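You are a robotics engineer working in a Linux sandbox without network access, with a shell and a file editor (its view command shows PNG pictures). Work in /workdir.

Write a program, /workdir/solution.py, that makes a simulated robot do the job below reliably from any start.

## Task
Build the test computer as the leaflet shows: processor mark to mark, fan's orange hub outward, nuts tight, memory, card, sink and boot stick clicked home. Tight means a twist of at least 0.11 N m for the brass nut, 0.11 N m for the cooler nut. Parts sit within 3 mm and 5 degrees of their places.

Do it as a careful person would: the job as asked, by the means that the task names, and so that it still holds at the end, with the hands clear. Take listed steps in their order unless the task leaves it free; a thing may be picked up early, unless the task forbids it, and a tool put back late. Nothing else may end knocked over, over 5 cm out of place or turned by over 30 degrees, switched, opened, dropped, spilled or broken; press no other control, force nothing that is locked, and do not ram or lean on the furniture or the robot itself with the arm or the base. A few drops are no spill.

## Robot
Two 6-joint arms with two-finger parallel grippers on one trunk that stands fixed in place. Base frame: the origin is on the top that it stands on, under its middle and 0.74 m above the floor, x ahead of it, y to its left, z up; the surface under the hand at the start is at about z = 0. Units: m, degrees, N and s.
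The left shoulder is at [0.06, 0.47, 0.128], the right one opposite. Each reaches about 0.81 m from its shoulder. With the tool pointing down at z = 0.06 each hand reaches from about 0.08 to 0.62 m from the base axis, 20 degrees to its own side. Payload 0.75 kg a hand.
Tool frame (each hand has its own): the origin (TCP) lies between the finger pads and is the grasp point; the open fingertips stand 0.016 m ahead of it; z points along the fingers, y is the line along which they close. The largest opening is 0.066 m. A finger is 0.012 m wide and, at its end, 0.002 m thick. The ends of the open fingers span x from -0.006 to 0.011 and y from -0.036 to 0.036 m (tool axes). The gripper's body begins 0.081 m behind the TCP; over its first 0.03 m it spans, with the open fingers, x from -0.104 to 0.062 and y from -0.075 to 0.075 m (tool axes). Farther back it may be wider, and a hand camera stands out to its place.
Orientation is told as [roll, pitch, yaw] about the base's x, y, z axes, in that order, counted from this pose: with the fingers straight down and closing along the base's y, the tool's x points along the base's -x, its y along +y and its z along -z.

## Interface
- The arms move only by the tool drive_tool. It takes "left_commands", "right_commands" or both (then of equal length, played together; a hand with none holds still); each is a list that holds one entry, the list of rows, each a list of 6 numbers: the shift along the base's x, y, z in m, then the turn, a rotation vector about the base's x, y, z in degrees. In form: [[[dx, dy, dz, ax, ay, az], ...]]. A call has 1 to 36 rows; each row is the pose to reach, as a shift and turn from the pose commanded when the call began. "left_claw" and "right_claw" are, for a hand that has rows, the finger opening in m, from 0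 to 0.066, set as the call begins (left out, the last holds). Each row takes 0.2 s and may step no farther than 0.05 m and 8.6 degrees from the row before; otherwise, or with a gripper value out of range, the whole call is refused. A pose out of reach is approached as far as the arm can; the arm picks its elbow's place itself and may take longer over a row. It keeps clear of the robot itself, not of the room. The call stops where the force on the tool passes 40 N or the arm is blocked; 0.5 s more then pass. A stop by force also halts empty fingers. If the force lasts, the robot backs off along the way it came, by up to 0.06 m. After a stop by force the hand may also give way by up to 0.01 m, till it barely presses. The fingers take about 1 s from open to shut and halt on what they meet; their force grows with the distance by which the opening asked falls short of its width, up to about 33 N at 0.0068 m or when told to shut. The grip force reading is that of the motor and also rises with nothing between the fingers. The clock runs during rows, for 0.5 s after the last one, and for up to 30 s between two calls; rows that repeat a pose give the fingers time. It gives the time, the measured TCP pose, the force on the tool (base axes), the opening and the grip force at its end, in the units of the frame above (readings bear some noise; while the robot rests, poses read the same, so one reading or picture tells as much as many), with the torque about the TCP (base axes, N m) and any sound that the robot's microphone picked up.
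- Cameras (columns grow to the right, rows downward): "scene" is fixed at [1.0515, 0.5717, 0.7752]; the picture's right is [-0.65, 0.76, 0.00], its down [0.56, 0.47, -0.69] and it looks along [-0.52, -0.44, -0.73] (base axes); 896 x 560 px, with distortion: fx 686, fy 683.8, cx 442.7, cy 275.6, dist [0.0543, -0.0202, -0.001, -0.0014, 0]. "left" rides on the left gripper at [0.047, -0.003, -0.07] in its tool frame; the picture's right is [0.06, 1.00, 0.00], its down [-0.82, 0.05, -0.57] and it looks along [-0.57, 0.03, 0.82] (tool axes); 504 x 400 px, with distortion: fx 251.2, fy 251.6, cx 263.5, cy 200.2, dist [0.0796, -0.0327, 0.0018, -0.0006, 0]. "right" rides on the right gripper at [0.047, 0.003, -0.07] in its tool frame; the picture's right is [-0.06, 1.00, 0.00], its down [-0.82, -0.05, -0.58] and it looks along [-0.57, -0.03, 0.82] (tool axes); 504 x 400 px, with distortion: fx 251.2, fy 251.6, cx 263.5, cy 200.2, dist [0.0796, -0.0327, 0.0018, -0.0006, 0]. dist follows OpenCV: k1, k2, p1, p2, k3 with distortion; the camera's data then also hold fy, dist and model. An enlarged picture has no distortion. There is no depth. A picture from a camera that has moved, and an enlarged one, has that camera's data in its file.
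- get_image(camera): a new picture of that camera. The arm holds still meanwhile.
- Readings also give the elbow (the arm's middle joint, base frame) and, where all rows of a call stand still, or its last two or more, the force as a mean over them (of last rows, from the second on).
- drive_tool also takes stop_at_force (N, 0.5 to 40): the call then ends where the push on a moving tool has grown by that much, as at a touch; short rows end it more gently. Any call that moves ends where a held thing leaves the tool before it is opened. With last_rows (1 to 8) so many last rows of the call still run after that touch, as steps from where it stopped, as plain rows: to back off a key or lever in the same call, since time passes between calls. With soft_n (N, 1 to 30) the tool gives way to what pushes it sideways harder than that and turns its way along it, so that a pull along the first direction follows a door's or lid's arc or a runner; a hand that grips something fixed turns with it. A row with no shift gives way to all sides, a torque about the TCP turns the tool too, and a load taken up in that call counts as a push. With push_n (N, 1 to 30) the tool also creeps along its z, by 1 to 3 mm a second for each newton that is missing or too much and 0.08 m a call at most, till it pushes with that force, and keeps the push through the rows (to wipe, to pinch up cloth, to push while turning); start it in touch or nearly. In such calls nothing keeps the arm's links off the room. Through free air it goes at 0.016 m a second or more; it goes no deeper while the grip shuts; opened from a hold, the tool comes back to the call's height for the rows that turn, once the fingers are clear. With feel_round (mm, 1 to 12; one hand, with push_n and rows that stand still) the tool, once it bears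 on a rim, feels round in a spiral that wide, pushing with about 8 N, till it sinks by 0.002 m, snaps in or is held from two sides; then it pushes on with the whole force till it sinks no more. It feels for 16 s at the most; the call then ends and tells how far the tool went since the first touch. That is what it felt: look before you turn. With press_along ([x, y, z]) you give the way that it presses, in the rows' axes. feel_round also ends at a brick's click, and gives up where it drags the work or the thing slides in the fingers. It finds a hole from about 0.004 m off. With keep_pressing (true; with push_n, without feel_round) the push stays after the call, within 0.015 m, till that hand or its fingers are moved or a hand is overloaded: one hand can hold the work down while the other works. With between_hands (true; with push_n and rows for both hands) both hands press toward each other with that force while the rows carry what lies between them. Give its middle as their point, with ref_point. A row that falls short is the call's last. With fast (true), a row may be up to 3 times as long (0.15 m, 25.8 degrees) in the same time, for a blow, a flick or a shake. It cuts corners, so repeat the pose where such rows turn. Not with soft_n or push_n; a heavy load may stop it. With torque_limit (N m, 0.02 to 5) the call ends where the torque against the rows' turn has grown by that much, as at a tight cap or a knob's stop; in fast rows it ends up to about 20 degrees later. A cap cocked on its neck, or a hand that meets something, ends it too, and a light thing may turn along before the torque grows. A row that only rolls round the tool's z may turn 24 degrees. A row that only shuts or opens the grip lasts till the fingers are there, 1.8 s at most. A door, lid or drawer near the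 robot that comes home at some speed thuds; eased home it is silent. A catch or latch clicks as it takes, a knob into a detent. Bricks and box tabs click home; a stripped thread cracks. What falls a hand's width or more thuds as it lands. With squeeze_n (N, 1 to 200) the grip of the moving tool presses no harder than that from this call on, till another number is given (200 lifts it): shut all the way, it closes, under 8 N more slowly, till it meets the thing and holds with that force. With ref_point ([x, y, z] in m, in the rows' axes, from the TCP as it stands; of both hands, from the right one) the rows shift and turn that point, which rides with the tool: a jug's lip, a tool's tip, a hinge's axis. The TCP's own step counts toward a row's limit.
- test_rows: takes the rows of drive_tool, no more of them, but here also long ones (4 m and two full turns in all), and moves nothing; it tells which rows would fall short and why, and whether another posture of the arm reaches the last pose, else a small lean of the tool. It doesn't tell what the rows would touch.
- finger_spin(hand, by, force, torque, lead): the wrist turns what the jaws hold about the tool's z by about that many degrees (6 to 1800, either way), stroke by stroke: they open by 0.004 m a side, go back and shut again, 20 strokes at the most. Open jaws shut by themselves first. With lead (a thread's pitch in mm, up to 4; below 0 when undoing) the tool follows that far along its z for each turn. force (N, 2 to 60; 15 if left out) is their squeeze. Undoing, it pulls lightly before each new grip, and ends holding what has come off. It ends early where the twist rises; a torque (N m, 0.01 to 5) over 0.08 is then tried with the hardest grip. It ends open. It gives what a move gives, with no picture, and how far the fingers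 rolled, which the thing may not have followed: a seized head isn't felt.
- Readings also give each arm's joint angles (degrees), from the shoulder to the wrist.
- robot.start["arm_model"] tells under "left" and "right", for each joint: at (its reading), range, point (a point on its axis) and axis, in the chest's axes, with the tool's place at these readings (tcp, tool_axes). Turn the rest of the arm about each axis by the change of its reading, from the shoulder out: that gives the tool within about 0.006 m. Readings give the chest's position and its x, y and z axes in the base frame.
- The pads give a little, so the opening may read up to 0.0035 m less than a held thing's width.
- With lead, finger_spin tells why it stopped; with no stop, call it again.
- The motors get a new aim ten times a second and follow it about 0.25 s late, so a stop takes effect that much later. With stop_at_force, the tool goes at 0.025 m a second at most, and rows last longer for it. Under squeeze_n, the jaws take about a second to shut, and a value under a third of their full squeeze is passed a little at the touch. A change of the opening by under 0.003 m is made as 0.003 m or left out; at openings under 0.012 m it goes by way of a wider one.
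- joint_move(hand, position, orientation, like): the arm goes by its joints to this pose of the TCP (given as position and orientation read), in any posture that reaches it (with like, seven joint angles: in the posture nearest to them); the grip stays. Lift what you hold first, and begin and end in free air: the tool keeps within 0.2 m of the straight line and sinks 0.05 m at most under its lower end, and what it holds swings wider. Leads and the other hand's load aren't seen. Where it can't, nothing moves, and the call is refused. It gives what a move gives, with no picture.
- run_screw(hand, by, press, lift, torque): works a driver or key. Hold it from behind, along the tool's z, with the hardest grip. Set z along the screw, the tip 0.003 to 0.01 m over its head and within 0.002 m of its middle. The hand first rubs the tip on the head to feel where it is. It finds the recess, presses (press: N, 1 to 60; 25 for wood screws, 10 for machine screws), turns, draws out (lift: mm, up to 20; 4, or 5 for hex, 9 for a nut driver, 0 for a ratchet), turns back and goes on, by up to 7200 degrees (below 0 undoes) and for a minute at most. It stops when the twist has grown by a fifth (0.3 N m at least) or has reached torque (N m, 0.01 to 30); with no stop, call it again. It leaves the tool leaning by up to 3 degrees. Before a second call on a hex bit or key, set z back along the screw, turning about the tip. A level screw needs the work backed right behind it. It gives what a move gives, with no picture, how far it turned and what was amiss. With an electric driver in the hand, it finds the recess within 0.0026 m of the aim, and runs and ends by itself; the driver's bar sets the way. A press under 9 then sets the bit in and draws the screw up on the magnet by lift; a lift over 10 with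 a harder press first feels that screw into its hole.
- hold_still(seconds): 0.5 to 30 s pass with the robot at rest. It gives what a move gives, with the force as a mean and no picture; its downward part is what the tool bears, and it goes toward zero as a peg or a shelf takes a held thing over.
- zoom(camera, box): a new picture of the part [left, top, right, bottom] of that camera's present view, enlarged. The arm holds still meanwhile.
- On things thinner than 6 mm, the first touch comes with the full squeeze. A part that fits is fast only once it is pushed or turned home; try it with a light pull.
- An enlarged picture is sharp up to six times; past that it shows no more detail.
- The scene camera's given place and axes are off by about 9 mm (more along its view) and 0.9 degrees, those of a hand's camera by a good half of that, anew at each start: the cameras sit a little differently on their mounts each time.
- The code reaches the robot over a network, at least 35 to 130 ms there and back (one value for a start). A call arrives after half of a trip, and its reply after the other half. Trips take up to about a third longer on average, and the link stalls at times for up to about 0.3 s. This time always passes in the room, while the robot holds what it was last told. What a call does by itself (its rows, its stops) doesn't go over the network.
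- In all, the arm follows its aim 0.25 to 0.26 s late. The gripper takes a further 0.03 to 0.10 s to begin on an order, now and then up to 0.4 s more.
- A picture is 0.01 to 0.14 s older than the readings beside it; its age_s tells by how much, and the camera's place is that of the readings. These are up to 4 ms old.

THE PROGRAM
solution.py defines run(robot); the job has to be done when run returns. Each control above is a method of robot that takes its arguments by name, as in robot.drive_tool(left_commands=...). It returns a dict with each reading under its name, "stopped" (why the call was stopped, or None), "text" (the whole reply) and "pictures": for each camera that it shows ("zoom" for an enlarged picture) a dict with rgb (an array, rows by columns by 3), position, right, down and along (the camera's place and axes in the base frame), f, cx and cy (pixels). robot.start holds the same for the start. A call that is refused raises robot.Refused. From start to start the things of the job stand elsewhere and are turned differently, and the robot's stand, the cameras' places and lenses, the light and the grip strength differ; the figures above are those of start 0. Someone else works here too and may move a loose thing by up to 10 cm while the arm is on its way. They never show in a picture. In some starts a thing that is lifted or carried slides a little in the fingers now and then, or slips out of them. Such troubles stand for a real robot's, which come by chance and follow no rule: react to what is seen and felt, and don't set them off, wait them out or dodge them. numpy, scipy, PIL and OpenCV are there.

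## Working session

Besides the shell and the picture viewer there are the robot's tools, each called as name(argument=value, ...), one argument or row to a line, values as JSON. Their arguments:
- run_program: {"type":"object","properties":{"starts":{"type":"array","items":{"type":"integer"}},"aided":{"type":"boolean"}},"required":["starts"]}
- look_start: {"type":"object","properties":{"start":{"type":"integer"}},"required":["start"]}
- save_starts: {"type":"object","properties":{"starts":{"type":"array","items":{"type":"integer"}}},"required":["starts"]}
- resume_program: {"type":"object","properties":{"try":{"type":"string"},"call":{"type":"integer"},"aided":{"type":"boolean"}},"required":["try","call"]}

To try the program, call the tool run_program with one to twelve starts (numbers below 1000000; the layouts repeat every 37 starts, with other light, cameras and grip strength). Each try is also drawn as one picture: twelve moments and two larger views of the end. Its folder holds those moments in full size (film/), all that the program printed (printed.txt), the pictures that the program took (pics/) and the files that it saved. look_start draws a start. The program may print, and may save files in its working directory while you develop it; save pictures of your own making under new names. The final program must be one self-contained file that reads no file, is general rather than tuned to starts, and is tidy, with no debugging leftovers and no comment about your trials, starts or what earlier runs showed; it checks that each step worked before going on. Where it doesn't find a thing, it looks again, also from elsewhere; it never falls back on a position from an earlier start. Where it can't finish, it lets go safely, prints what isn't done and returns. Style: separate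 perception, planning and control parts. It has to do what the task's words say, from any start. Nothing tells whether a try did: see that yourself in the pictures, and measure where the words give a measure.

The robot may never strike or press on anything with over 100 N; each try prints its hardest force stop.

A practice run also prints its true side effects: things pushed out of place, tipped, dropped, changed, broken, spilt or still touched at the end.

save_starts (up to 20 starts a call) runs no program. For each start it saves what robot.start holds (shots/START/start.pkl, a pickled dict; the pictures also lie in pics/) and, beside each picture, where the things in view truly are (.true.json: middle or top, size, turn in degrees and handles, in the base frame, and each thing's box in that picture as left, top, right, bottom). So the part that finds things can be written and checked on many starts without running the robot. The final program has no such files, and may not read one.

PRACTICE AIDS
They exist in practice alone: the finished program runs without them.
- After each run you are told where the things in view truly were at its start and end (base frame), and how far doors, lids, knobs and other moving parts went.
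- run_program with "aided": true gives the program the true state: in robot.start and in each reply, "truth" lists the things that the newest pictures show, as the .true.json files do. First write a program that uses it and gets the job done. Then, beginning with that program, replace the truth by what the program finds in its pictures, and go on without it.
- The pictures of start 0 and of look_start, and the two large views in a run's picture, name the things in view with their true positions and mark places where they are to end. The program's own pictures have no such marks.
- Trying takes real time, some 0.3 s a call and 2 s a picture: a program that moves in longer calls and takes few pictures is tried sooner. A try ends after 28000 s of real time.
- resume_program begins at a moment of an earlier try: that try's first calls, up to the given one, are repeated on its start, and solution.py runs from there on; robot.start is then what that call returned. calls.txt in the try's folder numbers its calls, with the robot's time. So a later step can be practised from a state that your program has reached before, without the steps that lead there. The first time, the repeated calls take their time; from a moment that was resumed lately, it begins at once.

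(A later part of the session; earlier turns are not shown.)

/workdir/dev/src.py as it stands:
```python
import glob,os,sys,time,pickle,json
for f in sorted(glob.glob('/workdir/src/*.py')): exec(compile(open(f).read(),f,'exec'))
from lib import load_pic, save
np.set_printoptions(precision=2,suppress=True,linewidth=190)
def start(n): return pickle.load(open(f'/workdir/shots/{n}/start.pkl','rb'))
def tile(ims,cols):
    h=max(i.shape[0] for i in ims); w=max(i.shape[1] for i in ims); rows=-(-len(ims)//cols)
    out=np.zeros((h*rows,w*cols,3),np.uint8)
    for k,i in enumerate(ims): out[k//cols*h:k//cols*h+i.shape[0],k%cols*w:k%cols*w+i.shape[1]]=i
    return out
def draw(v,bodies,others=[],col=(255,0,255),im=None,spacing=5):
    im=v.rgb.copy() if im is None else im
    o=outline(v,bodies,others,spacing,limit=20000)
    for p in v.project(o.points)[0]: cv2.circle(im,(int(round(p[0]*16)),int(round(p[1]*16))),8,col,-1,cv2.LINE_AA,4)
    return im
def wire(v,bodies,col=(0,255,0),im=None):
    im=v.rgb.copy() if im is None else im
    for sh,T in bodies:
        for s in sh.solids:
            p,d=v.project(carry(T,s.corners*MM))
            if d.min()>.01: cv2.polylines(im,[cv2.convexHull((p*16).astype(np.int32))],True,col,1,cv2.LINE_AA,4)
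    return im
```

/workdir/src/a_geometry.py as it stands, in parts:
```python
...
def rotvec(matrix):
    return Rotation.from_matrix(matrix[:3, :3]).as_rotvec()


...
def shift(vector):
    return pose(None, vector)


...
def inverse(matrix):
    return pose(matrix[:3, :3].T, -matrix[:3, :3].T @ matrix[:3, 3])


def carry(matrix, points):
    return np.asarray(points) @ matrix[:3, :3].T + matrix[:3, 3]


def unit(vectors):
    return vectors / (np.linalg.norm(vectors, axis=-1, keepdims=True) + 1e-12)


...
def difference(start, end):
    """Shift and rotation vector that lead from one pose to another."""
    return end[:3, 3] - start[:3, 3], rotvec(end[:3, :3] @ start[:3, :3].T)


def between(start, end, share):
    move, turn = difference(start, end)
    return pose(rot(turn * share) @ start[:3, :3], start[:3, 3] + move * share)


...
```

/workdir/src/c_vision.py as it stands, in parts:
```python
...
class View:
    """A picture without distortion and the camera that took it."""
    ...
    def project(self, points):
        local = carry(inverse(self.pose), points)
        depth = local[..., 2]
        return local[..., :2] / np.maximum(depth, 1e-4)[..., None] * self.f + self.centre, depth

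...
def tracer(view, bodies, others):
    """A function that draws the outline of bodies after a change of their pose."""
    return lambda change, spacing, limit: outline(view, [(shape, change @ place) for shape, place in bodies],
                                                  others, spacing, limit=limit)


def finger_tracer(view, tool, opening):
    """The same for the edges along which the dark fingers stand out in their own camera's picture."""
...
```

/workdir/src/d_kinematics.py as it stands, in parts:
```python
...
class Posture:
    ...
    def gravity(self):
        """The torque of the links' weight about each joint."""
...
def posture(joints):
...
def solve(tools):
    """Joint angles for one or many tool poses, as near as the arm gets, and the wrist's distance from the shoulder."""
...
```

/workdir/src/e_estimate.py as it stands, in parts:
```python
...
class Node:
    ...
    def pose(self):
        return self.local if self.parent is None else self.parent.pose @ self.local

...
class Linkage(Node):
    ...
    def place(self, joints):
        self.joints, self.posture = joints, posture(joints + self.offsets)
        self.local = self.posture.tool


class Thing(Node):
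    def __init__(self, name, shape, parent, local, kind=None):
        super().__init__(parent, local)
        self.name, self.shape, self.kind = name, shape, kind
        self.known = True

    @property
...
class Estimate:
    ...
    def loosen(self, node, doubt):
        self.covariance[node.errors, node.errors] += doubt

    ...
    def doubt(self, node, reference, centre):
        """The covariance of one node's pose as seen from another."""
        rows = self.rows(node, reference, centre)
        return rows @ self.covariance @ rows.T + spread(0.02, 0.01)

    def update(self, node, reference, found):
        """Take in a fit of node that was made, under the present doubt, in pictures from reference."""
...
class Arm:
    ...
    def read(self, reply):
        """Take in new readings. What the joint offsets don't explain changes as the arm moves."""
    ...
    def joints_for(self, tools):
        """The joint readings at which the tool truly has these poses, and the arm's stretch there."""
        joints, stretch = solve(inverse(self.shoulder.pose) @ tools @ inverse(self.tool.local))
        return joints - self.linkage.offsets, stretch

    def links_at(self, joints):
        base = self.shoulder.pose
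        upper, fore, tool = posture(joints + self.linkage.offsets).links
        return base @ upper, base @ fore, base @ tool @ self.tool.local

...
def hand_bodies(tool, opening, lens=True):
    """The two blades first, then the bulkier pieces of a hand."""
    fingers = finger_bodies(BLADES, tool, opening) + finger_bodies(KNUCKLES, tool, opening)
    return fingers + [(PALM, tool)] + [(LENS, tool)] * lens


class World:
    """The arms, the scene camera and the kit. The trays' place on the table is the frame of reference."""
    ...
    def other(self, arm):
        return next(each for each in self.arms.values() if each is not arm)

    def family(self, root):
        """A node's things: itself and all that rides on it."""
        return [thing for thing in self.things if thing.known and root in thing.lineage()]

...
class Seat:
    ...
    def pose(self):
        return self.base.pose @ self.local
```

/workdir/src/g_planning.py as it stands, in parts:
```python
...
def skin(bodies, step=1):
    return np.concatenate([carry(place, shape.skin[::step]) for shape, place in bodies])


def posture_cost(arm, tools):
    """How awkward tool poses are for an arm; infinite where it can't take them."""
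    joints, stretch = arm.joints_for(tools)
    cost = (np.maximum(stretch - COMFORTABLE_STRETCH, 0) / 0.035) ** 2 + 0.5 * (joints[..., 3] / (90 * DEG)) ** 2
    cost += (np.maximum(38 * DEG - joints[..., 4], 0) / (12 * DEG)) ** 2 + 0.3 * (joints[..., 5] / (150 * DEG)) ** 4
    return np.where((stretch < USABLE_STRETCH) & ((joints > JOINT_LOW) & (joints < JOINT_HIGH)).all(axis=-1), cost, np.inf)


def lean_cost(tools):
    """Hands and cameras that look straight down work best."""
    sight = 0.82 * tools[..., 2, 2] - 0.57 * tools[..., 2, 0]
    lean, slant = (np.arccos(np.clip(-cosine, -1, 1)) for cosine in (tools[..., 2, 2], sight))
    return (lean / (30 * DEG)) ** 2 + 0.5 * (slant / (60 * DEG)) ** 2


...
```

View /workdir/pics/t.png

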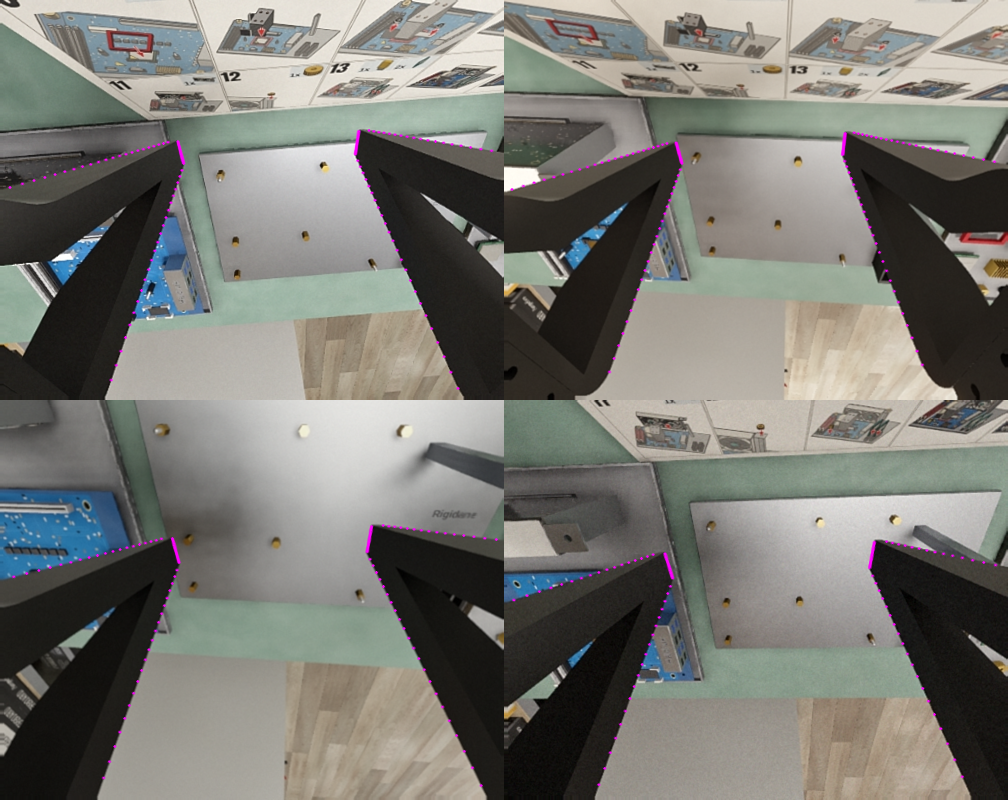

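```bash
cd /workdir; cat >> src/g_planning.py <<'E'


def line(arm, start, end, step=15 * MM):
    """Joint angles along a straight line of the tool, without its start."""
    move, turn = difference(start, end)
    count = int(max(np.linalg.norm(move) / step, np.linalg.norm(turn) / (5 * DEG))) + 1
    tools = np.array([between(start, end, (index + 1) / count) for index in range(count)])
    return list(np.clip(arm.joints_for(tools)[0], JOINT_LOW - 4 * DEG, JOINT_HIGH + 4 * DEG))


def stride(start, end):
    """A length for the way between two sets of joint angles, in which turns of the tool count too."""
    move, turn = difference(posture(start).tool, posture(end).tool)
    return max(np.linalg.norm(move), 0.32 * np.linalg.norm(turn), 0.2 * np.abs(end - start).max())


def paced(waypoints, longest, shortest):
    """Points along a path in joint space, closer together near its ends, with their distance from the nearer end."""
    fine = [waypoints[0]]
    for start, end in zip(waypoints, waypoints[1:]):
        count = int(np.abs(end - start).max() / (8 * DEG)) + 1
        fine += [start + (end - start) * (index + 1) / count for index in range(count)]
    marks = np.cumsum([0] + [stride(start, end) + 1e-9 for start, end in zip(fine, fine[1:])])
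    spots = [0.0]
    while spots[-1] < marks[-1]:
        spots.append(spots[-1] + min(longest, shortest + 0.6 * spots[-1], shortest + 0.4 * (marks[-1] - spots[-1])))
    spots = np.array(spots[1:]) * marks[-1] / spots[-1]
    return np.array([np.interp(spots, marks, column) for column in np.transpose(fine)]).T, np.minimum(spots, marks[-1] - spots)


class Router:
    """Finds a way for one arm and its load past the things and the other arm."""
    MARGIN = 14 * MM

    def __init__(self, world, arm, opening):
        load = world.family(arm.tool)
        self.arm = arm
        self.obstacles = world.bodies(load) + world.other(arm).bodies()
        carried = [(thing.shape, inverse(arm.tool.pose) @ thing.pose) for thing in load]
        self.points = np.concatenate([skin(hand_bodies(at(), opening), 3)] + [
            carry(place, shape.skin[::len(shape.skin) // 700 + 1]) for shape, place in carried])

    def room(self, joints):
        *links, tool = self.arm.links_at(joints)
        return min(gap(carry(tool, self.points), self.obstacles, self.MARGIN),
                   gap(skin(zip(LINKS, links), 4), self.obstacles[1:], self.MARGIN))

    def shortfall(self, waypoints, least, enough):
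        """By how much the path comes too close to something; near its ends it may be as close as they are."""
        worst = 0.0
        for joints, distance in zip(*paced(waypoints, 22 * MM, 8 * MM)):
            worst = max(worst, min(self.MARGIN - MM, least - 1.5 * MM + 0.08 * distance) - self.room(joints))
            if worst > enough:
                break
        return worst

    def ways(self, start, end):
        arm = self.arm
        first, last = arm.links_at(start)[2], arm.links_at(end)[2]
        yield [start, end]
        for height in (0.09, 0.14, 0.19, 0.25, 0.32, 0.39):
            up, over = (shift(Z * max(height - tool[2, 3], 0)) @ tool for tool in (first, last))
            rise, fall = line(arm, first, up, 0.03), line(arm, over, last, 0.03)[:-1] + [end]
            top = line(arm, over, over)
            yield [start] + rise + top + fall
            if height > 0.2:
                middle = np.r_[(start[0] + end[0]) / 2, arm.joints_for(rest_pose(arm, 0.45, height))[0][1:]]
                yield [start] + rise + [middle] + top + fall

    def way(self, start, end):
        """The first of some ever higher ways that is free, or else the least cramped, and its shortfall."""
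        least = min(self.room(start), self.room(end))
        best, worst = None, np.inf
        for waypoints in self.ways(start, end):
            shortfall = self.shortfall(waypoints, least, worst if worst < np.inf else 0.02)
            if shortfall < worst:
                best, worst = waypoints, shortfall
            if worst == 0:
                break
        return best, worst


def rest_pose(arm, reach=0.22, height=0.27):
    """The hand in front of its shoulder, out of the other's way and out of the scene camera's sight lines."""
    return arm.shoulder.pose @ pose(rot(Y * -12 * DEG) @ DOWN, [reach, 0.03 * arm.side, height - SHOULDER[2]])


def lookout(world, arm, point, distance, bearing=None):
    """A tool pose from which the arm's camera sees a point past the fingers, if need be from a given side; or None."""
    sight = unit(arm.camera.local[:3, :3] @ [0, -0.33, 1])
    tools, costs = [], []
    for heading, slant, roll in product(np.arange(-180, 180, 30), (0, 20, 40), np.arange(-180, 180, 30)):
        along = rot(Z * heading * DEG) @ rot(Y * -slant * DEG) @ -Z
        turn = np.cross(sight, along)
        axes = rot(along * roll * DEG) @ rot(unit(turn) * np.arccos(sight @ along))
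        tools.append(pose(axes, point - distance * along - axes @ arm.camera.local[:3, 3]))
        costs.append((slant / 40) ** 2 if bearing is None else 12 * np.sum((along - bearing) ** 2))
    tools = np.array(tools)
    costs = np.array(costs) + posture_cost(arm, tools) + 0.3 * lean_cost(tools)
    costs += np.abs(arm.joints_for(tools)[0] - arm.joints).max(axis=1) / (120 * DEG)
    router = Router(world, arm, WIDEST)
    for index in np.argsort(costs)[:40]:
        if costs[index] < np.inf and router.room(arm.joints_for(tools[index])[0]) >= router.MARGIN:
            return tools[index]
    return None
E
cat > src/h_control.py <<'E'
# ======================================================================================
# Control: moving the soft, sticky joints to where they are wanted
# ======================================================================================

SAG = np.radians([0, -0.115, -0.115, -0.8, -0.7, 0])
DEAD_BAND = np.radians([0.28, 0.33, 0.52, 0.15, 0.13, 0.3])
DEAD_BAND_PER_LOAD = np.radians([0, 0.035, 0, 0, 0, 0])
SCATTER = np.radians([0.1, 0.11, 0.13, 0.14, 0.14, 0.15])
STIFFNESS = np.array([100, 310, 350, 70, 80, 14])
JOINT_SETS = np.array(list(product((False, True), repeat=6)))
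MOST_ROWS, LONGEST_ROW, WIDEST_TURN = 36, 0.049, 8.4 * DEG


class Trouble(Exception):
    """A step didn't work out."""


class Hand:
    """Drives one arm. It aims each joint past its goal by the joint's sag and friction, which it learns as it goes."""

    def __init__(self, robot, world, arm):
        self.robot, self.world, self.arm, self.name = robot, world, arm, arm.name
        self.learnt = np.zeros((6, 2))
        self.unsure = np.tile(np.diag(np.radians([0.15, 0.1]) ** 2), (6, 1, 1))
        self.reply, self.claw = robot.start, WIDEST
        self._lose_track()

    @property
    def tool(self):
        return self.arm.tool.pose

    @property
    def force(self):
        return self.world.stand.pose[:3, :3] @ self.reply[self.name + "_force"]

    @property
    def torque(self):
        return self.world.stand.pose[:3, :3] @ self.reply[self.name + "_torque"]

    def lead(self, joints, heading):
        """How far the motors must aim past the joints to keep them there, or to move them on in the heading."""
        load = posture(joints).gravity()
        return SAG * load + self.learnt[:, 0] + heading * (DEAD_BAND + DEAD_BAND_PER_LOAD * np.abs(load) + self.learnt[:, 1])

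    def _learn(self, aim, heading, drift):
        self.unsure += np.diag([drift, 0.02 * DEG]) ** 2
        miss = aim - self.arm.joints - self.lead(self.arm.joints, heading)
        for joint in np.flatnonzero((heading != 0) & (np.abs(miss) < 1.2 * DEG)):
            row = np.array([1, heading[joint]])
            cross = self.unsure[joint] @ row
            gain = cross / (row @ cross + SCATTER[joint] ** 2)
            self.learnt[joint] += gain * miss[joint]
            self.unsure[joint] -= np.outer(gain, cross)

    def _pose_for(self, aim):
        return self.arm.nominal @ posture(aim).tool

    def _lose_track(self):
        """After a call that moved the commanded pose by itself, guess it from the readings."""
        self.command, self.exact = self._pose_for(self.arm.joints + self.lead(self.arm.joints, 0)), False

    def call(self, name, **arguments):
        self.reply = getattr(self.robot, name)(**arguments)
        for arm in self.world.arms.values():
            arm.read(self.reply)
        return self.reply

    def regain_track(self):
        """In free air, set the commanded pose outright."""
        command = self._pose_for(self.arm.joints + self.lead(self.arm.joints, 0))
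        angles = Rotation.from_matrix(command[:3, :3] @ DOWN).as_euler("xyz", degrees=True)
        try:
            reply = self.call("joint_move", hand=self.name, position=command[:3, 3].tolist(), orientation=angles.tolist())
        except self.robot.Refused:
            return
        self.command, self.exact = command, not reply["stopped"]

    def play(self, commands, claw=None, **options):
        """Run through commanded poses, a row for each. Tells whether all of them were run."""
        rows = [self.command]
        for command in commands:
            start = rows[-1]
            move, turn = difference(start, command)
            count = int(max(np.linalg.norm(move) / LONGEST_ROW, np.linalg.norm(turn) / WIDEST_TURN)) + 1
            rows += [between(start, command, (index + 1) / count) for index in range(count)]
        if claw is not None:
            options[self.name + "_claw"] = self.claw = float(np.clip(claw, 0, WIDEST))
        for first in range(1, len(rows), MOST_ROWS):
            batch = rows[first:first + MOST_ROWS]
            steps = [np.r_[move, turn / DEG].tolist() for move, turn in (difference(self.command, row) for row in batch)]
            reply = self.call("drive_tool", **{self.name + "_commands": [steps]}, **options)
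            self.command = batch[-1]
            if reply["stopped"] or "out of reach" in reply["text"]:
                self._lose_track()
                return False
        return True

    def follow(self, waypoints, claw=None, longest=44 * MM, shortest=8 * MM, free=True, wait=0, **options):
        """Go along a path in joint space that begins where the arm is."""
        expected, commands = self.arm.joints, [self.command] * wait
        for joints in paced([self.arm.joints] + list(waypoints), longest, shortest)[0]:
            heading = np.sign(joints - expected) * (np.abs(joints - expected) > 0.06 * DEG)
            expected = np.where(heading != 0, joints, expected)
            aim = expected + self.lead(expected, heading)
            commands.append(self._pose_for(aim))
        done = self.play(commands, claw, **options)
        if done and free:
            self._learn(aim, heading, 0.1 * DEG)
        return done

    def slide(self, target, claw=None, **options):
        """Move the tool along a straight line."""
        return self.follow(line(self.arm, self.tool, target), claw, **options)

    def travel(self, target, claw=None):
        """Bring the tool to a pose by a free way."""
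        for _ in range(3):
            router = Router(self.world, self.arm, max(self.arm.opening, claw or 0))
            waypoints, shortfall = router.way(self.arm.joints, self.arm.joints_for(target)[0])
            if shortfall > router.MARGIN:
                raise Trouble(f"no free way for the {self.name} arm")
            if self.follow(waypoints[1:], claw):
                if not self.exact:
                    self.regain_track()
                return
            self.check_load()
        raise Trouble(f"the {self.name} arm is blocked")

    def check_load(self):
        pass

    def miss(self, target, focus):
        """The shift at focus and the turn that are left to the target."""
        change = target @ inverse(self.tool)
        return np.r_[carry(change, focus) - focus, rotvec(change)]

    def nudge(self, target, focus, weights, push=None, rows=1, free=True):
        """A small step toward the target with as few joints as will do, since each joint that moves adds scatter.
        With push, a force at focus, the motors lean on as far as it takes to exert it there."""
        effect = self.arm.linkage.effect(focus)
        weighted, wanted = effect * weights[:, None], self.miss(target, focus) * weights
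        columns = weighted[None] * JOINT_SETS[:, None]
        steps = np.linalg.solve(columns.transpose(0, 2, 1) @ columns + (0.02 ** 2) * np.eye(6),
                                (wanted @ columns)[..., None])[..., 0]
        costs = ((steps @ weighted.T - wanted) ** 2).sum(axis=1) + JOINT_SETS @ ((weighted * SCATTER) ** 2).sum(axis=0) / 2
        step = steps[costs[1:].argmin() + 1]
        strain = np.zeros(6) if push is None else effect[:3].T @ push / STIFFNESS
        heading = np.sign(step + strain) * ((step != 0) | (np.abs(strain) > 0.3 * DEG))
        aim = self.arm.joints + step + strain + self.lead(self.arm.joints + step, heading)
        end = self._pose_for(aim)
        done = self.play([between(self.command, end, (index + 1) / rows) for index in range(rows)])
        if done and free and push is None:
            self._learn(aim, heading, 0.04 * DEG)
        return done

    def settle(self, target, focus, weights, tolerance, tries=6):
        """Nudge until the readings show the tool near enough to the target; tells the miss that is left."""
        for attempt in range(tries + 1):
            left = np.linalg.norm(self.miss(target, focus) * weights)
            if left < tolerance * (1 + 0.12 * attempt) or attempt == tries:
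                return left
            self.nudge(target, focus, weights)

    def set_claw(self, opening, **options):
        self.play([self.command], opening, **options)
E
cat > src/f_eyes.py <<'E'
# ======================================================================================
# Perception: taking pictures and finding the things in them
# ======================================================================================


class Eyes:
    """Takes pictures and lets them correct the estimate."""

    def __init__(self, robot, world):
        self.robot, self.world, self.estimate = robot, world, world.estimate
        self.plain = {name: View(picture) for name, picture in robot.start["pictures"].items()}

    def view(self, name, points=None, closest=6.0):
        """A picture from the scene camera or a hand's, enlarged on some points if they are given."""
        camera = self.world.scene if name == "scene" else self.world.arms[name].camera
        plain = self.plain[name]
        size, middle = plain.size, plain.size / 2
        if points is not None:
            plain.pose = camera.pose
            pixels = plain.project(points)[0]
            size = plain.size * np.clip(1.1 * (np.ptp(pixels, axis=0) / plain.size).max(), 1 / closest, 1)
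            middle = np.clip((pixels.min(axis=0) + pixels.max(axis=0)) / 2, size / 2, plain.size - size / 2)
        box = np.round(np.r_[middle - size / 2, middle + size / 2]).astype(int).tolist()
        return View(self.robot.zoom(camera=name, box=box)["pictures"]["zoom"], camera)

    def occluders(self, view, things):
        bodies = self.world.bodies(things)
        for arm in self.world.arms.values():
            own = view.camera is arm.camera
            bodies += hand_bodies(arm.tool.pose, arm.opening)[:4] if own else arm.bodies()
        return bodies

    def match(self, view, root, things, effort=1):
        view.pose = view.camera.pose
        trace = tracer(view, [thing.body for thing in things], self.occluders(view, things))
        points = trace(at(), 8, 100).points
        centre = points.mean(axis=0) if len(points) else root.pose[:3, 3]
        return fit(view, trace, centre, self.estimate.doubt(root, view.camera, centre), effort)

    def measure(self, view, root, things=None, slack=None, effort=1, least=0.45):
        """Fit things that hang together with root, which may have moved by slack. Tells whether they were seen."""
        things = self.world.family(root) if things is None else things
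        if slack is not None:
            self.estimate.loosen(root, slack)
        found = self.match(view, root, things, effort)
        seen = found.count >= 25 and found.support >= least and found.surprise < 7
        note("measure", view, root, things, found, seen)
        if seen:
            self.estimate.update(root, view.camera, found)
        elif slack is not None:
            self.estimate.loosen(root, -slack)
        view.pose = view.camera.pose
        return seen

    def measure_fingers(self, view, arm, effort=1):
        """Learn where the camera sits on the hand from the fingers in its picture."""
        view.pose, centre = arm.camera.pose, arm.tool.pose[:3, 3]
        found = fit(view, finger_tracer(view, arm.tool.pose, arm.opening), centre,
                    self.estimate.doubt(arm.tool, arm.camera, centre), effort)
        note("fingers", view, arm.tool, [], found, found.support > 0.6)
        if found.support > 0.6:
            found.information /= 4
            self.estimate.update(arm.tool, arm.camera, found)
        return found.support > 0.6

    def fixtures(self, without=()):
        """The trays and what stands untouched in their holders."""
        world = self.world
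        loose = world.brass_nuts + world.cooler_nuts + [world.leaflet] + list(without)
        return [world.table] + [thing for thing in world.things[1:]
                                if thing.known and thing.parent is world.table and thing not in loose and not thing.moved]
E
python - <<'E'
p='/workdir/src/e_estimate.py'; s=open(p).read()
s=s.replace("        self.known = True\n","        self.known, self.moved = True, False\n")
open(p,'w').write(s)
E
cat >> dev/src.py <<'E'
VERBOSE=[True]; NOTED=[]
def note(kind,*a):
    """dev log: prints a line and, for fits, keeps an overlay"""
    if kind in('measure','fingers'):
        v,root,things,F,seen=a; cam=getattr(v.camera,'label','?'); k=len(NOTED); NOTED.append(1)
        if VERBOSE[0]: print(f'   #{k} {cam} {getattr(root,"name","fingers")}: {"ok" if seen else "NO"} s={F.support:.2f} n={F.count} z={F.surprise:.1f}',np.round(F.step[:3]/MM,1),np.round(F.step[3:]/DEG,1))
        if things and os.path.isdir('ov'):
            keep=v.pose; v.pose=inverse(F.change)@keep
            im=draw(v,[t.body for t in things],[(s,inverse(F.change)@T) for s,T in EYES[0].occluders(v,things)],spacing=6); v.pose=keep
            cv2.imwrite(f'ov/{k:03d}.jpg',im[...,::-1],[1,88])
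    elif VERBOSE[0]: print(kind,*a)
EYES=[None]
class Rec:
    def __init__(s,robot): s.r=robot; s.start=robot.start; s.Refused=robot.Refused; s.log=[('start',{},robot.start)]; s.n=0; s.t=robot.start['t']
    def __getattr__(s,n):
        def f(**k):
            r=getattr(s.r,n)(**k); s.n+=1; s.t=r.get('t',s.t); rr=dict(r); rr['pictures']={c:{**p,'rgb':cv2.imencode('.jpg',p['rgb'],[1,96])[1]} for c,p in (r.get('pictures') or {}).items()}
            s.log.append((n,k,rr))
            if r.get('stopped'): print('   STOPPED',s.n,r['stopped'])
            extra=[l for l in r['text'].split('\n') if not l.startswith(('t:','left_','right_','chest','left joints','right joints'))]
            if extra and n not in('zoom','get_image'): print('   TEXT',s.n,' | '.join(extra)[:300])
            return r
        return f
    def save(s): pickle.dump(s.log,open('log.pkl','wb'))
def loadlog(run):
    L=pickle.load(open(f'/workdir/runs/{run}/log.pkl','rb'))
    for n,k,r in L[1:]:
        for p in r['pictures'].values(): p['rgb']=cv2.imdecode(p['rgb'],1)
    return L
def label(w,eyes):
    w.scene.label='scene'; EYES[0]=eyes
    for h,a in w.arms.items(): a.camera.label=h
def dump(w,hands,name='state.pkl'):
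    """picklable snapshot of the estimate"""
    idx={id(n):i for i,n in enumerate(w.estimate.nodes)}
    S=dict(cov=w.estimate.covariance.copy(),nodes=[{k:(idx.get(id(v)) if k=='parent' else v) for k,v in vars(n).items() if k in('parent','local','joints','offsets','known','moved')} for n in w.estimate.nodes],
           hands={h:{k:v for k,v in vars(x).items() if k in('learnt','unsure','claw','command','exact')} for h,x in hands.items()},open={h:a.opening for h,a in w.arms.items()})
    if name: pickle.dump(S,open(name,'wb'))
    return pickle.loads(pickle.dumps(S))
def restore(w,hands,S):
    w.estimate.covariance=S['cov'].copy()
    for n,d in zip(w.estimate.nodes,S['nodes']):
        for k,v in d.items(): setattr(n,k,(None if v is None else w.estimate.nodes[v]) if k=='parent' else v)
        if 'joints' in d: n.place(n.joints)
    for h,x in hands.items(): vars(x).update(S['hands'][h])
    for h,a in w.arms.items(): a.opening=S['open'][h]
E
cat > solution.py <<'E'
import sys,os; sys.path.insert(0,'/workdir/dev')
from src import *
def run(robot):
    robot=Rec(robot); os.makedirs('ov',exist_ok=True)
    try: go(robot)
    finally: robot.save()
def go(robot):
    w=World(robot.start); eyes=Eyes(robot,w); label(w,eyes); H={h:Hand(robot,w,a) for h,a in w.arms.items()}; snaps={}
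    P=robot.start['pictures']
    eyes.measure(View(P['scene'],w.scene),w.table,eyes.fixtures(),effort=4)
    for h,a in w.arms.items(): eyes.measure_fingers(View(P[h],a.camera),a,2)
    for h,x in H.items(): x.travel(rest_pose(x.arm))
    print('t',robot.t)
    def snap(tag): snaps[robot.n]=(tag,dump(w,H,None)); pickle.dump(snaps,open('snaps.pkl','wb'))
    for ys in ((-480,-150),(150,520),(-180,180)):
        v=eyes.view('scene',box((-290,200),ys,(0,60),None).corners*MM); eyes.measure(v,w.table,eyes.fixtures()); snap('scene')
    for h,x in H.items():
        a=x.arm
        for p,d,b in (((30,320,0),.3,None),((60,200,0),.22,None),((-150,320,0),.28,None)):
            T=lookout(w,a,np.array(p)*[1,a.side,1]*MM,d,b); x.travel(T); print(h,'miss',x.miss(T,T[:3,3])[:3]/MM)
            v=eyes.view(h); eyes.measure_fingers(v,a); eyes.measure(v,w.table,eyes.fixtures(),effort=3); snap(h)
        print(h,'offsets',a.linkage.offsets/DEG,'t',robot.t)
        x.travel(rest_pose(a))
    if robot.start['right_position'][0]>.29 or abs(robot.start['left_position'][0]-.4075)>.001: return
    x=H['left']; a=x.arm
    for ln in (0,45):
      for yaw in range(-150,151,50):
        T=pose(rot(Z*-70*DEG)@rot(Y*-ln*DEG)@rot(Z*yaw*DEG)@DOWN,[-.02,.08,.24] if ln else [0,.2,.24])
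        if posture_cost(a,T)==np.inf: continue
        x.travel(T,0.03); v=eyes.view('scene',carry(x.tool,box((-70,70),(-70,70),(-130,20),None).corners*MM)); snap('grip')
    for i in range(6):
        T=shift(np.random.normal(size=3)*.002)@T; W=np.array([1,1,.5,.02,.02,.02]); n=robot.n
        print('settle %.2f'%(x.settle(T,T[:3,3],W,.4*MM)/MM),robot.n-n)
    print(x.learnt.T/DEG)
E
cat > /tmp/b.py <<'E'
from src import *
for n in (0,1,3,5,9,12):
    s=start(n); w=World(s); E=w.estimate
    class R: start=s
    eyes=Eyes(R,w); label(w,eyes); VERBOSE[0]=False
    eyes.measure(View(s['pictures']['scene'],w.scene),w.table,eyes.fixtures(),effort=4)
    for h,a in w.arms.items():
        t=time.time(); r=Router(w,a,.066); way,sf=r.way(a.joints,a.joints_for(rest_pose(a))[0]); print(n,h,len(way),'%.1f %.1f'%(sf/MM,r.room(a.joints)/MM),len(paced(way,.044,.008)[0]),'%.2fs'%(time.time()-t),end=' ')
        t=time.time(); T=lookout(w,a,np.array([.03,.32*a.side,0]),.3); print(T[:3,3],a.joints_for(T)[0]/DEG,'%.2fs'%(time.time()-t))
print(a.joints_for(rest_pose(a))[0]/DEG,len(r.points))
E
./py /tmp/b.py
```

```text
0 left 2 0.0 14.0 10 0.06s [-0.02  0.32  0.21] [-15.46  13.14  75.48  -1.03  87.52 -19.64] 0.03s
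0 right 2 0.0 -1.2 16 0.03s [-0.02 -0.32  0.21] [21.22 18.87 67.1   1.04 90.   24.68] 0.03s
1 left 2 0.0 14.0 12 0.02s [0.04 0.34 0.22] [-16.52  24.98  58.17 -16.37 101.47 -71.3 ] 0.03s
1 right 2 0.0 14.0 14 0.02s [ 0.04 -0.34  0.22] [  3.22  20.35  65.32  14.78 102.41  59.25] 0.03s
3 left 2 0.0 14.0 10 0.02s [0.01 0.37 0.21] [-20.2   18.77  67.56  -6.55  93.94  25.34] 0.03s
3 right 2 0.0 14.0 13 0.02s [ 0.03 -0.35  0.22] [-1.11 17.42 70.07 16.85 93.82 82.85] 0.03s
5 left 2 0.0 14.0 10 0.02s [0.02 0.3  0.22] [-36.82  19.06  67.73  16.9   94.21  90.79] 0.03s
5 right 2 0.0 14.0 14 0.02s [ 0.04 -0.34  0.22] [  3.68  20.65  65.34  14.95 102.32  58.71] 0.03s
9 left 2 0.0 14.0 10 0.02s [0.02 0.3  0.22] [-36.61  23.63  60.    16.93  96.98  92.24] 0.03s
9 right 2 0.0 14.0 14 0.02s [ 0.04 -0.34  0.22] [  2.06  22.55  62.02  14.82 103.87  57.92] 0.03s
12 left 2 0.0 14.0 11 0.02s [0.01 0.37 0.21] [-4.35 21.41 63.71 -6.38 96.98 40.5 ] 0.03s
12 right 2 0.0 -0.8 16 0.03s [-0.01 -0.29  0.21] [28.32 25.14 57.53 -3.05 96.22 52.02] 0.03s
[ -9.54 -33.15 112.86   1.98  88.45  -9.39] 1938
```

```bash
cd /workdir; ls; ls src dev runs; wc -l src/*.py
```

```text
data
dev
pics
py
runs
shots
solution.py
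src
start0
dev:
__pycache__
ba.py
feas.py
fing.py
he.py
kin.py
lib.py
mfit.py
model0.py
model1.py
model2.py
mosaic.py
rec.py
src.py

runs:
001_start0
003_start7
004_start7
005_start4
005_start7
005_start8
006_start0
006_start16
006_start18
006_start4
006_start7
007_start0
007_start16
007_start4
007_start7
008_start0
008_start7
009_start0
009_start7

src:
a_geometry.py
b_models.py
b_parts.py
c_vision.py
d_kinematics.py
e_estimate.py
f_eyes.py
g_planning.py
h_control.py
  190 src/a_geometry.py
  206 src/b_models.py
   89 src/b_parts.py
  353 src/c_vision.py
   77 src/d_kinematics.py
  229 src/e_estimate.py
   71 src/f_eyes.py
  243 src/g_planning.py
  165 src/h_control.py
 1623 total
```

```bash
cd /workdir; cat solution.py; cat dev/src.py
```

```text
import sys,os; sys.path.insert(0,'/workdir/dev')
from src import *
def run(robot):
    robot=Rec(robot); os.makedirs('ov',exist_ok=True)
    try: go(robot)
    finally: robot.save()
def go(robot):
    w=World(robot.start); eyes=Eyes(robot,w); label(w,eyes); H={h:Hand(robot,w,a) for h,a in w.arms.items()}; snaps={}
    P=robot.start['pictures']
    eyes.measure(View(P['scene'],w.scene),w.table,eyes.fixtures(),effort=4)
    for h,a in w.arms.items(): eyes.measure_fingers(View(P[h],a.camera),a,2)
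    for h,x in H.items(): x.travel(rest_pose(x.arm))
    print('t',robot.t)
    def snap(tag): snaps[robot.n]=(tag,dump(w,H,None)); pickle.dump(snaps,open('snaps.pkl','wb'))
    for ys in ((-480,-150),(150,520),(-180,180)):
        v=eyes.view('scene',box((-290,200),ys,(0,60),None).corners*MM); eyes.measure(v,w.table,eyes.fixtures()); snap('scene')
    for h,x in H.items():
        a=x.arm
        for p,d,b in (((30,320,0),.3,None),((60,200,0),.22,None),((-150,320,0),.28,None)):
            T=lookout(w,a,np.array(p)*[1,a.side,1]*MM,d,b); x.travel(T); print(h,'miss',x.miss(T,T[:3,3])[:3]/MM)
            v=eyes.view(h); eyes.measure_fingers(v,a); eyes.measure(v,w.table,eyes.fixtures(),effort=3); snap(h)
        print(h,'offsets',a.linkage.offsets/DEG,'t',robot.t)
        x.travel(rest_pose(a))
    if robot.start['right_position'][0]>.29 or abs(robot.start['left_position'][0]-.4075)>.001: return
    x=H['left']; a=x.arm
    for ln in (0,45):
      for yaw in range(-150,151,50):
        T=pose(rot(Z*-70*DEG)@rot(Y*-ln*DEG)@rot(Z*yaw*DEG)@DOWN,[-.02,.08,.24] if ln else [0,.2,.24])
        if posture_cost(a,T)==np.inf: continue
        x.travel(T,0.03); v=eyes.view('scene',carry(x.tool,box((-70,70),(-70,70),(-130,20),None).corners*MM)); snap('grip')
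    for i in range(6):
        T=shift(np.random.normal(size=3)*.002)@T; W=np.array([1,1,.5,.02,.02,.02]); n=robot.n
        print('settle %.2f'%(x.settle(T,T[:3,3],W,.4*MM)/MM),robot.n-n)
    print(x.learnt.T/DEG)
import glob,os,sys,time,pickle,json
for f in sorted(glob.glob('/workdir/src/*.py')): exec(compile(open(f).read(),f,'exec'))
from lib import load_pic, save
np.set_printoptions(precision=2,suppress=True,linewidth=190)
def start(n): return pickle.load(open(f'/workdir/shots/{n}/start.pkl','rb'))
def tile(ims,cols):
    h=max(i.shape[0] for i in ims); w=max(i.shape[1] for i in ims); rows=-(-len(ims)//cols)
    out=np.zeros((h*rows,w*cols,3),np.uint8)
    for k,i in enumerate(ims): out[k//cols*h:k//cols*h+i.shape[0],k%cols*w:k%cols*w+i.shape[1]]=i
    return out
def draw(v,bodies,others=[],col=(255,0,255),im=None,spacing=5):
    im=v.rgb.copy() if im is None else im
    o=outline(v,bodies,others,spacing,limit=20000)
    for p in v.project(o.points)[0]: cv2.circle(im,(int(round(p[0]*16)),int(round(p[1]*16))),8,col,-1,cv2.LINE_AA,4)
    return im
def wire(v,bodies,col=(0,255,0),im=None):
    im=v.rgb.copy() if im is None else im
    for sh,T in bodies:
        for s in sh.solids:
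            p,d=v.project(carry(T,s.corners*MM))
            if d.min()>.01: cv2.polylines(im,[cv2.convexHull((p*16).astype(np.int32))],True,col,1,cv2.LINE_AA,4)
    return im
VERBOSE=[True]; NOTED=[]
def note(kind,*a):
    """dev log: prints a line and, for fits, keeps an overlay"""
    if kind in('measure','fingers'):
        v,root,things,F,seen=a; cam=getattr(v.camera,'label','?'); k=len(NOTED); NOTED.append(1)
        if VERBOSE[0]: print(f'   #{k} {cam} {getattr(root,"name","fingers")}: {"ok" if seen else "NO"} s={F.support:.2f} n={F.count} z={F.surprise:.1f}',np.round(F.step[:3]/MM,1),np.round(F.step[3:]/DEG,1))
        if things and os.path.isdir('ov'):
            keep=v.pose; v.pose=inverse(F.change)@keep
            im=draw(v,[t.body for t in things],[(s,inverse(F.change)@T) for s,T in EYES[0].occluders(v,things)],spacing=6); v.pose=keep
            cv2.imwrite(f'ov/{k:03d}.jpg',im[...,::-1],[1,88])
    elif VERBOSE[0]: print(kind,*a)
EYES=[None]
class Rec:
    def __init__(s,robot): s.r=robot; s.start=robot.start; s.Refused=robot.Refused; s.log=[('start',{},robot.start)]; s.n=0; s.t=robot.start['t']
    def __getattr__(s,n):
        def f(**k):
            r=getattr(s.r,n)(**k); s.n+=1; s.t=r.get('t',s.t); rr=dict(r); rr['pictures']={c:{**p,'rgb':cv2.imencode('.jpg',p['rgb'],[1,96])[1]} for c,p in (r.get('pictures') or {}).items()}
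            s.log.append((n,k,rr))
            if r.get('stopped'): print('   STOPPED',s.n,r['stopped'])
            extra=[l for l in r['text'].split('\n') if not l.startswith(('t:','left_','right_','chest','left joints','right joints'))]
            if extra and n not in('zoom','get_image'): print('   TEXT',s.n,' | '.join(extra)[:300])
            return r
        return f
    def save(s): pickle.dump(s.log,open('log.pkl','wb'))
def loadlog(run):
    L=pickle.load(open(f'/workdir/runs/{run}/log.pkl','rb'))
    for n,k,r in L[1:]:
        for p in r['pictures'].values(): p['rgb']=cv2.imdecode(p['rgb'],1)
    return L
def label(w,eyes):
    w.scene.label='scene'; EYES[0]=eyes
    for h,a in w.arms.items(): a.camera.label=h
def dump(w,hands,name='state.pkl'):
    """picklable snapshot of the estimate"""
    idx={id(n):i for i,n in enumerate(w.estimate.nodes)}
    S=dict(cov=w.estimate.covariance.copy(),nodes=[{k:(idx.get(id(v)) if k=='parent' else v) for k,v in vars(n).items() if k in('parent','local','joints','offsets','known','moved')} for n in w.estimate.nodes],
           hands={h:{k:v for k,v in vars(x).items() if k in('learnt','unsure','claw','command','exact')} for h,x in hands.items()},open={h:a.opening for h,a in w.arms.items()})
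    if name: pickle.dump(S,open(name,'wb'))
    return pickle.loads(pickle.dumps(S))
def restore(w,hands,S):
    w.estimate.covariance=S['cov'].copy()
    for n,d in zip(w.estimate.nodes,S['nodes']):
        for k,v in d.items(): setattr(n,k,(None if v is None else w.estimate.nodes[v]) if k=='parent' else v)
        if 'joints' in d: n.place(n.joints)
    for h,x in hands.items(): vars(x).update(S['hands'][h])
    for h,a in w.arms.items(): a.opening=S['open'][h]
```

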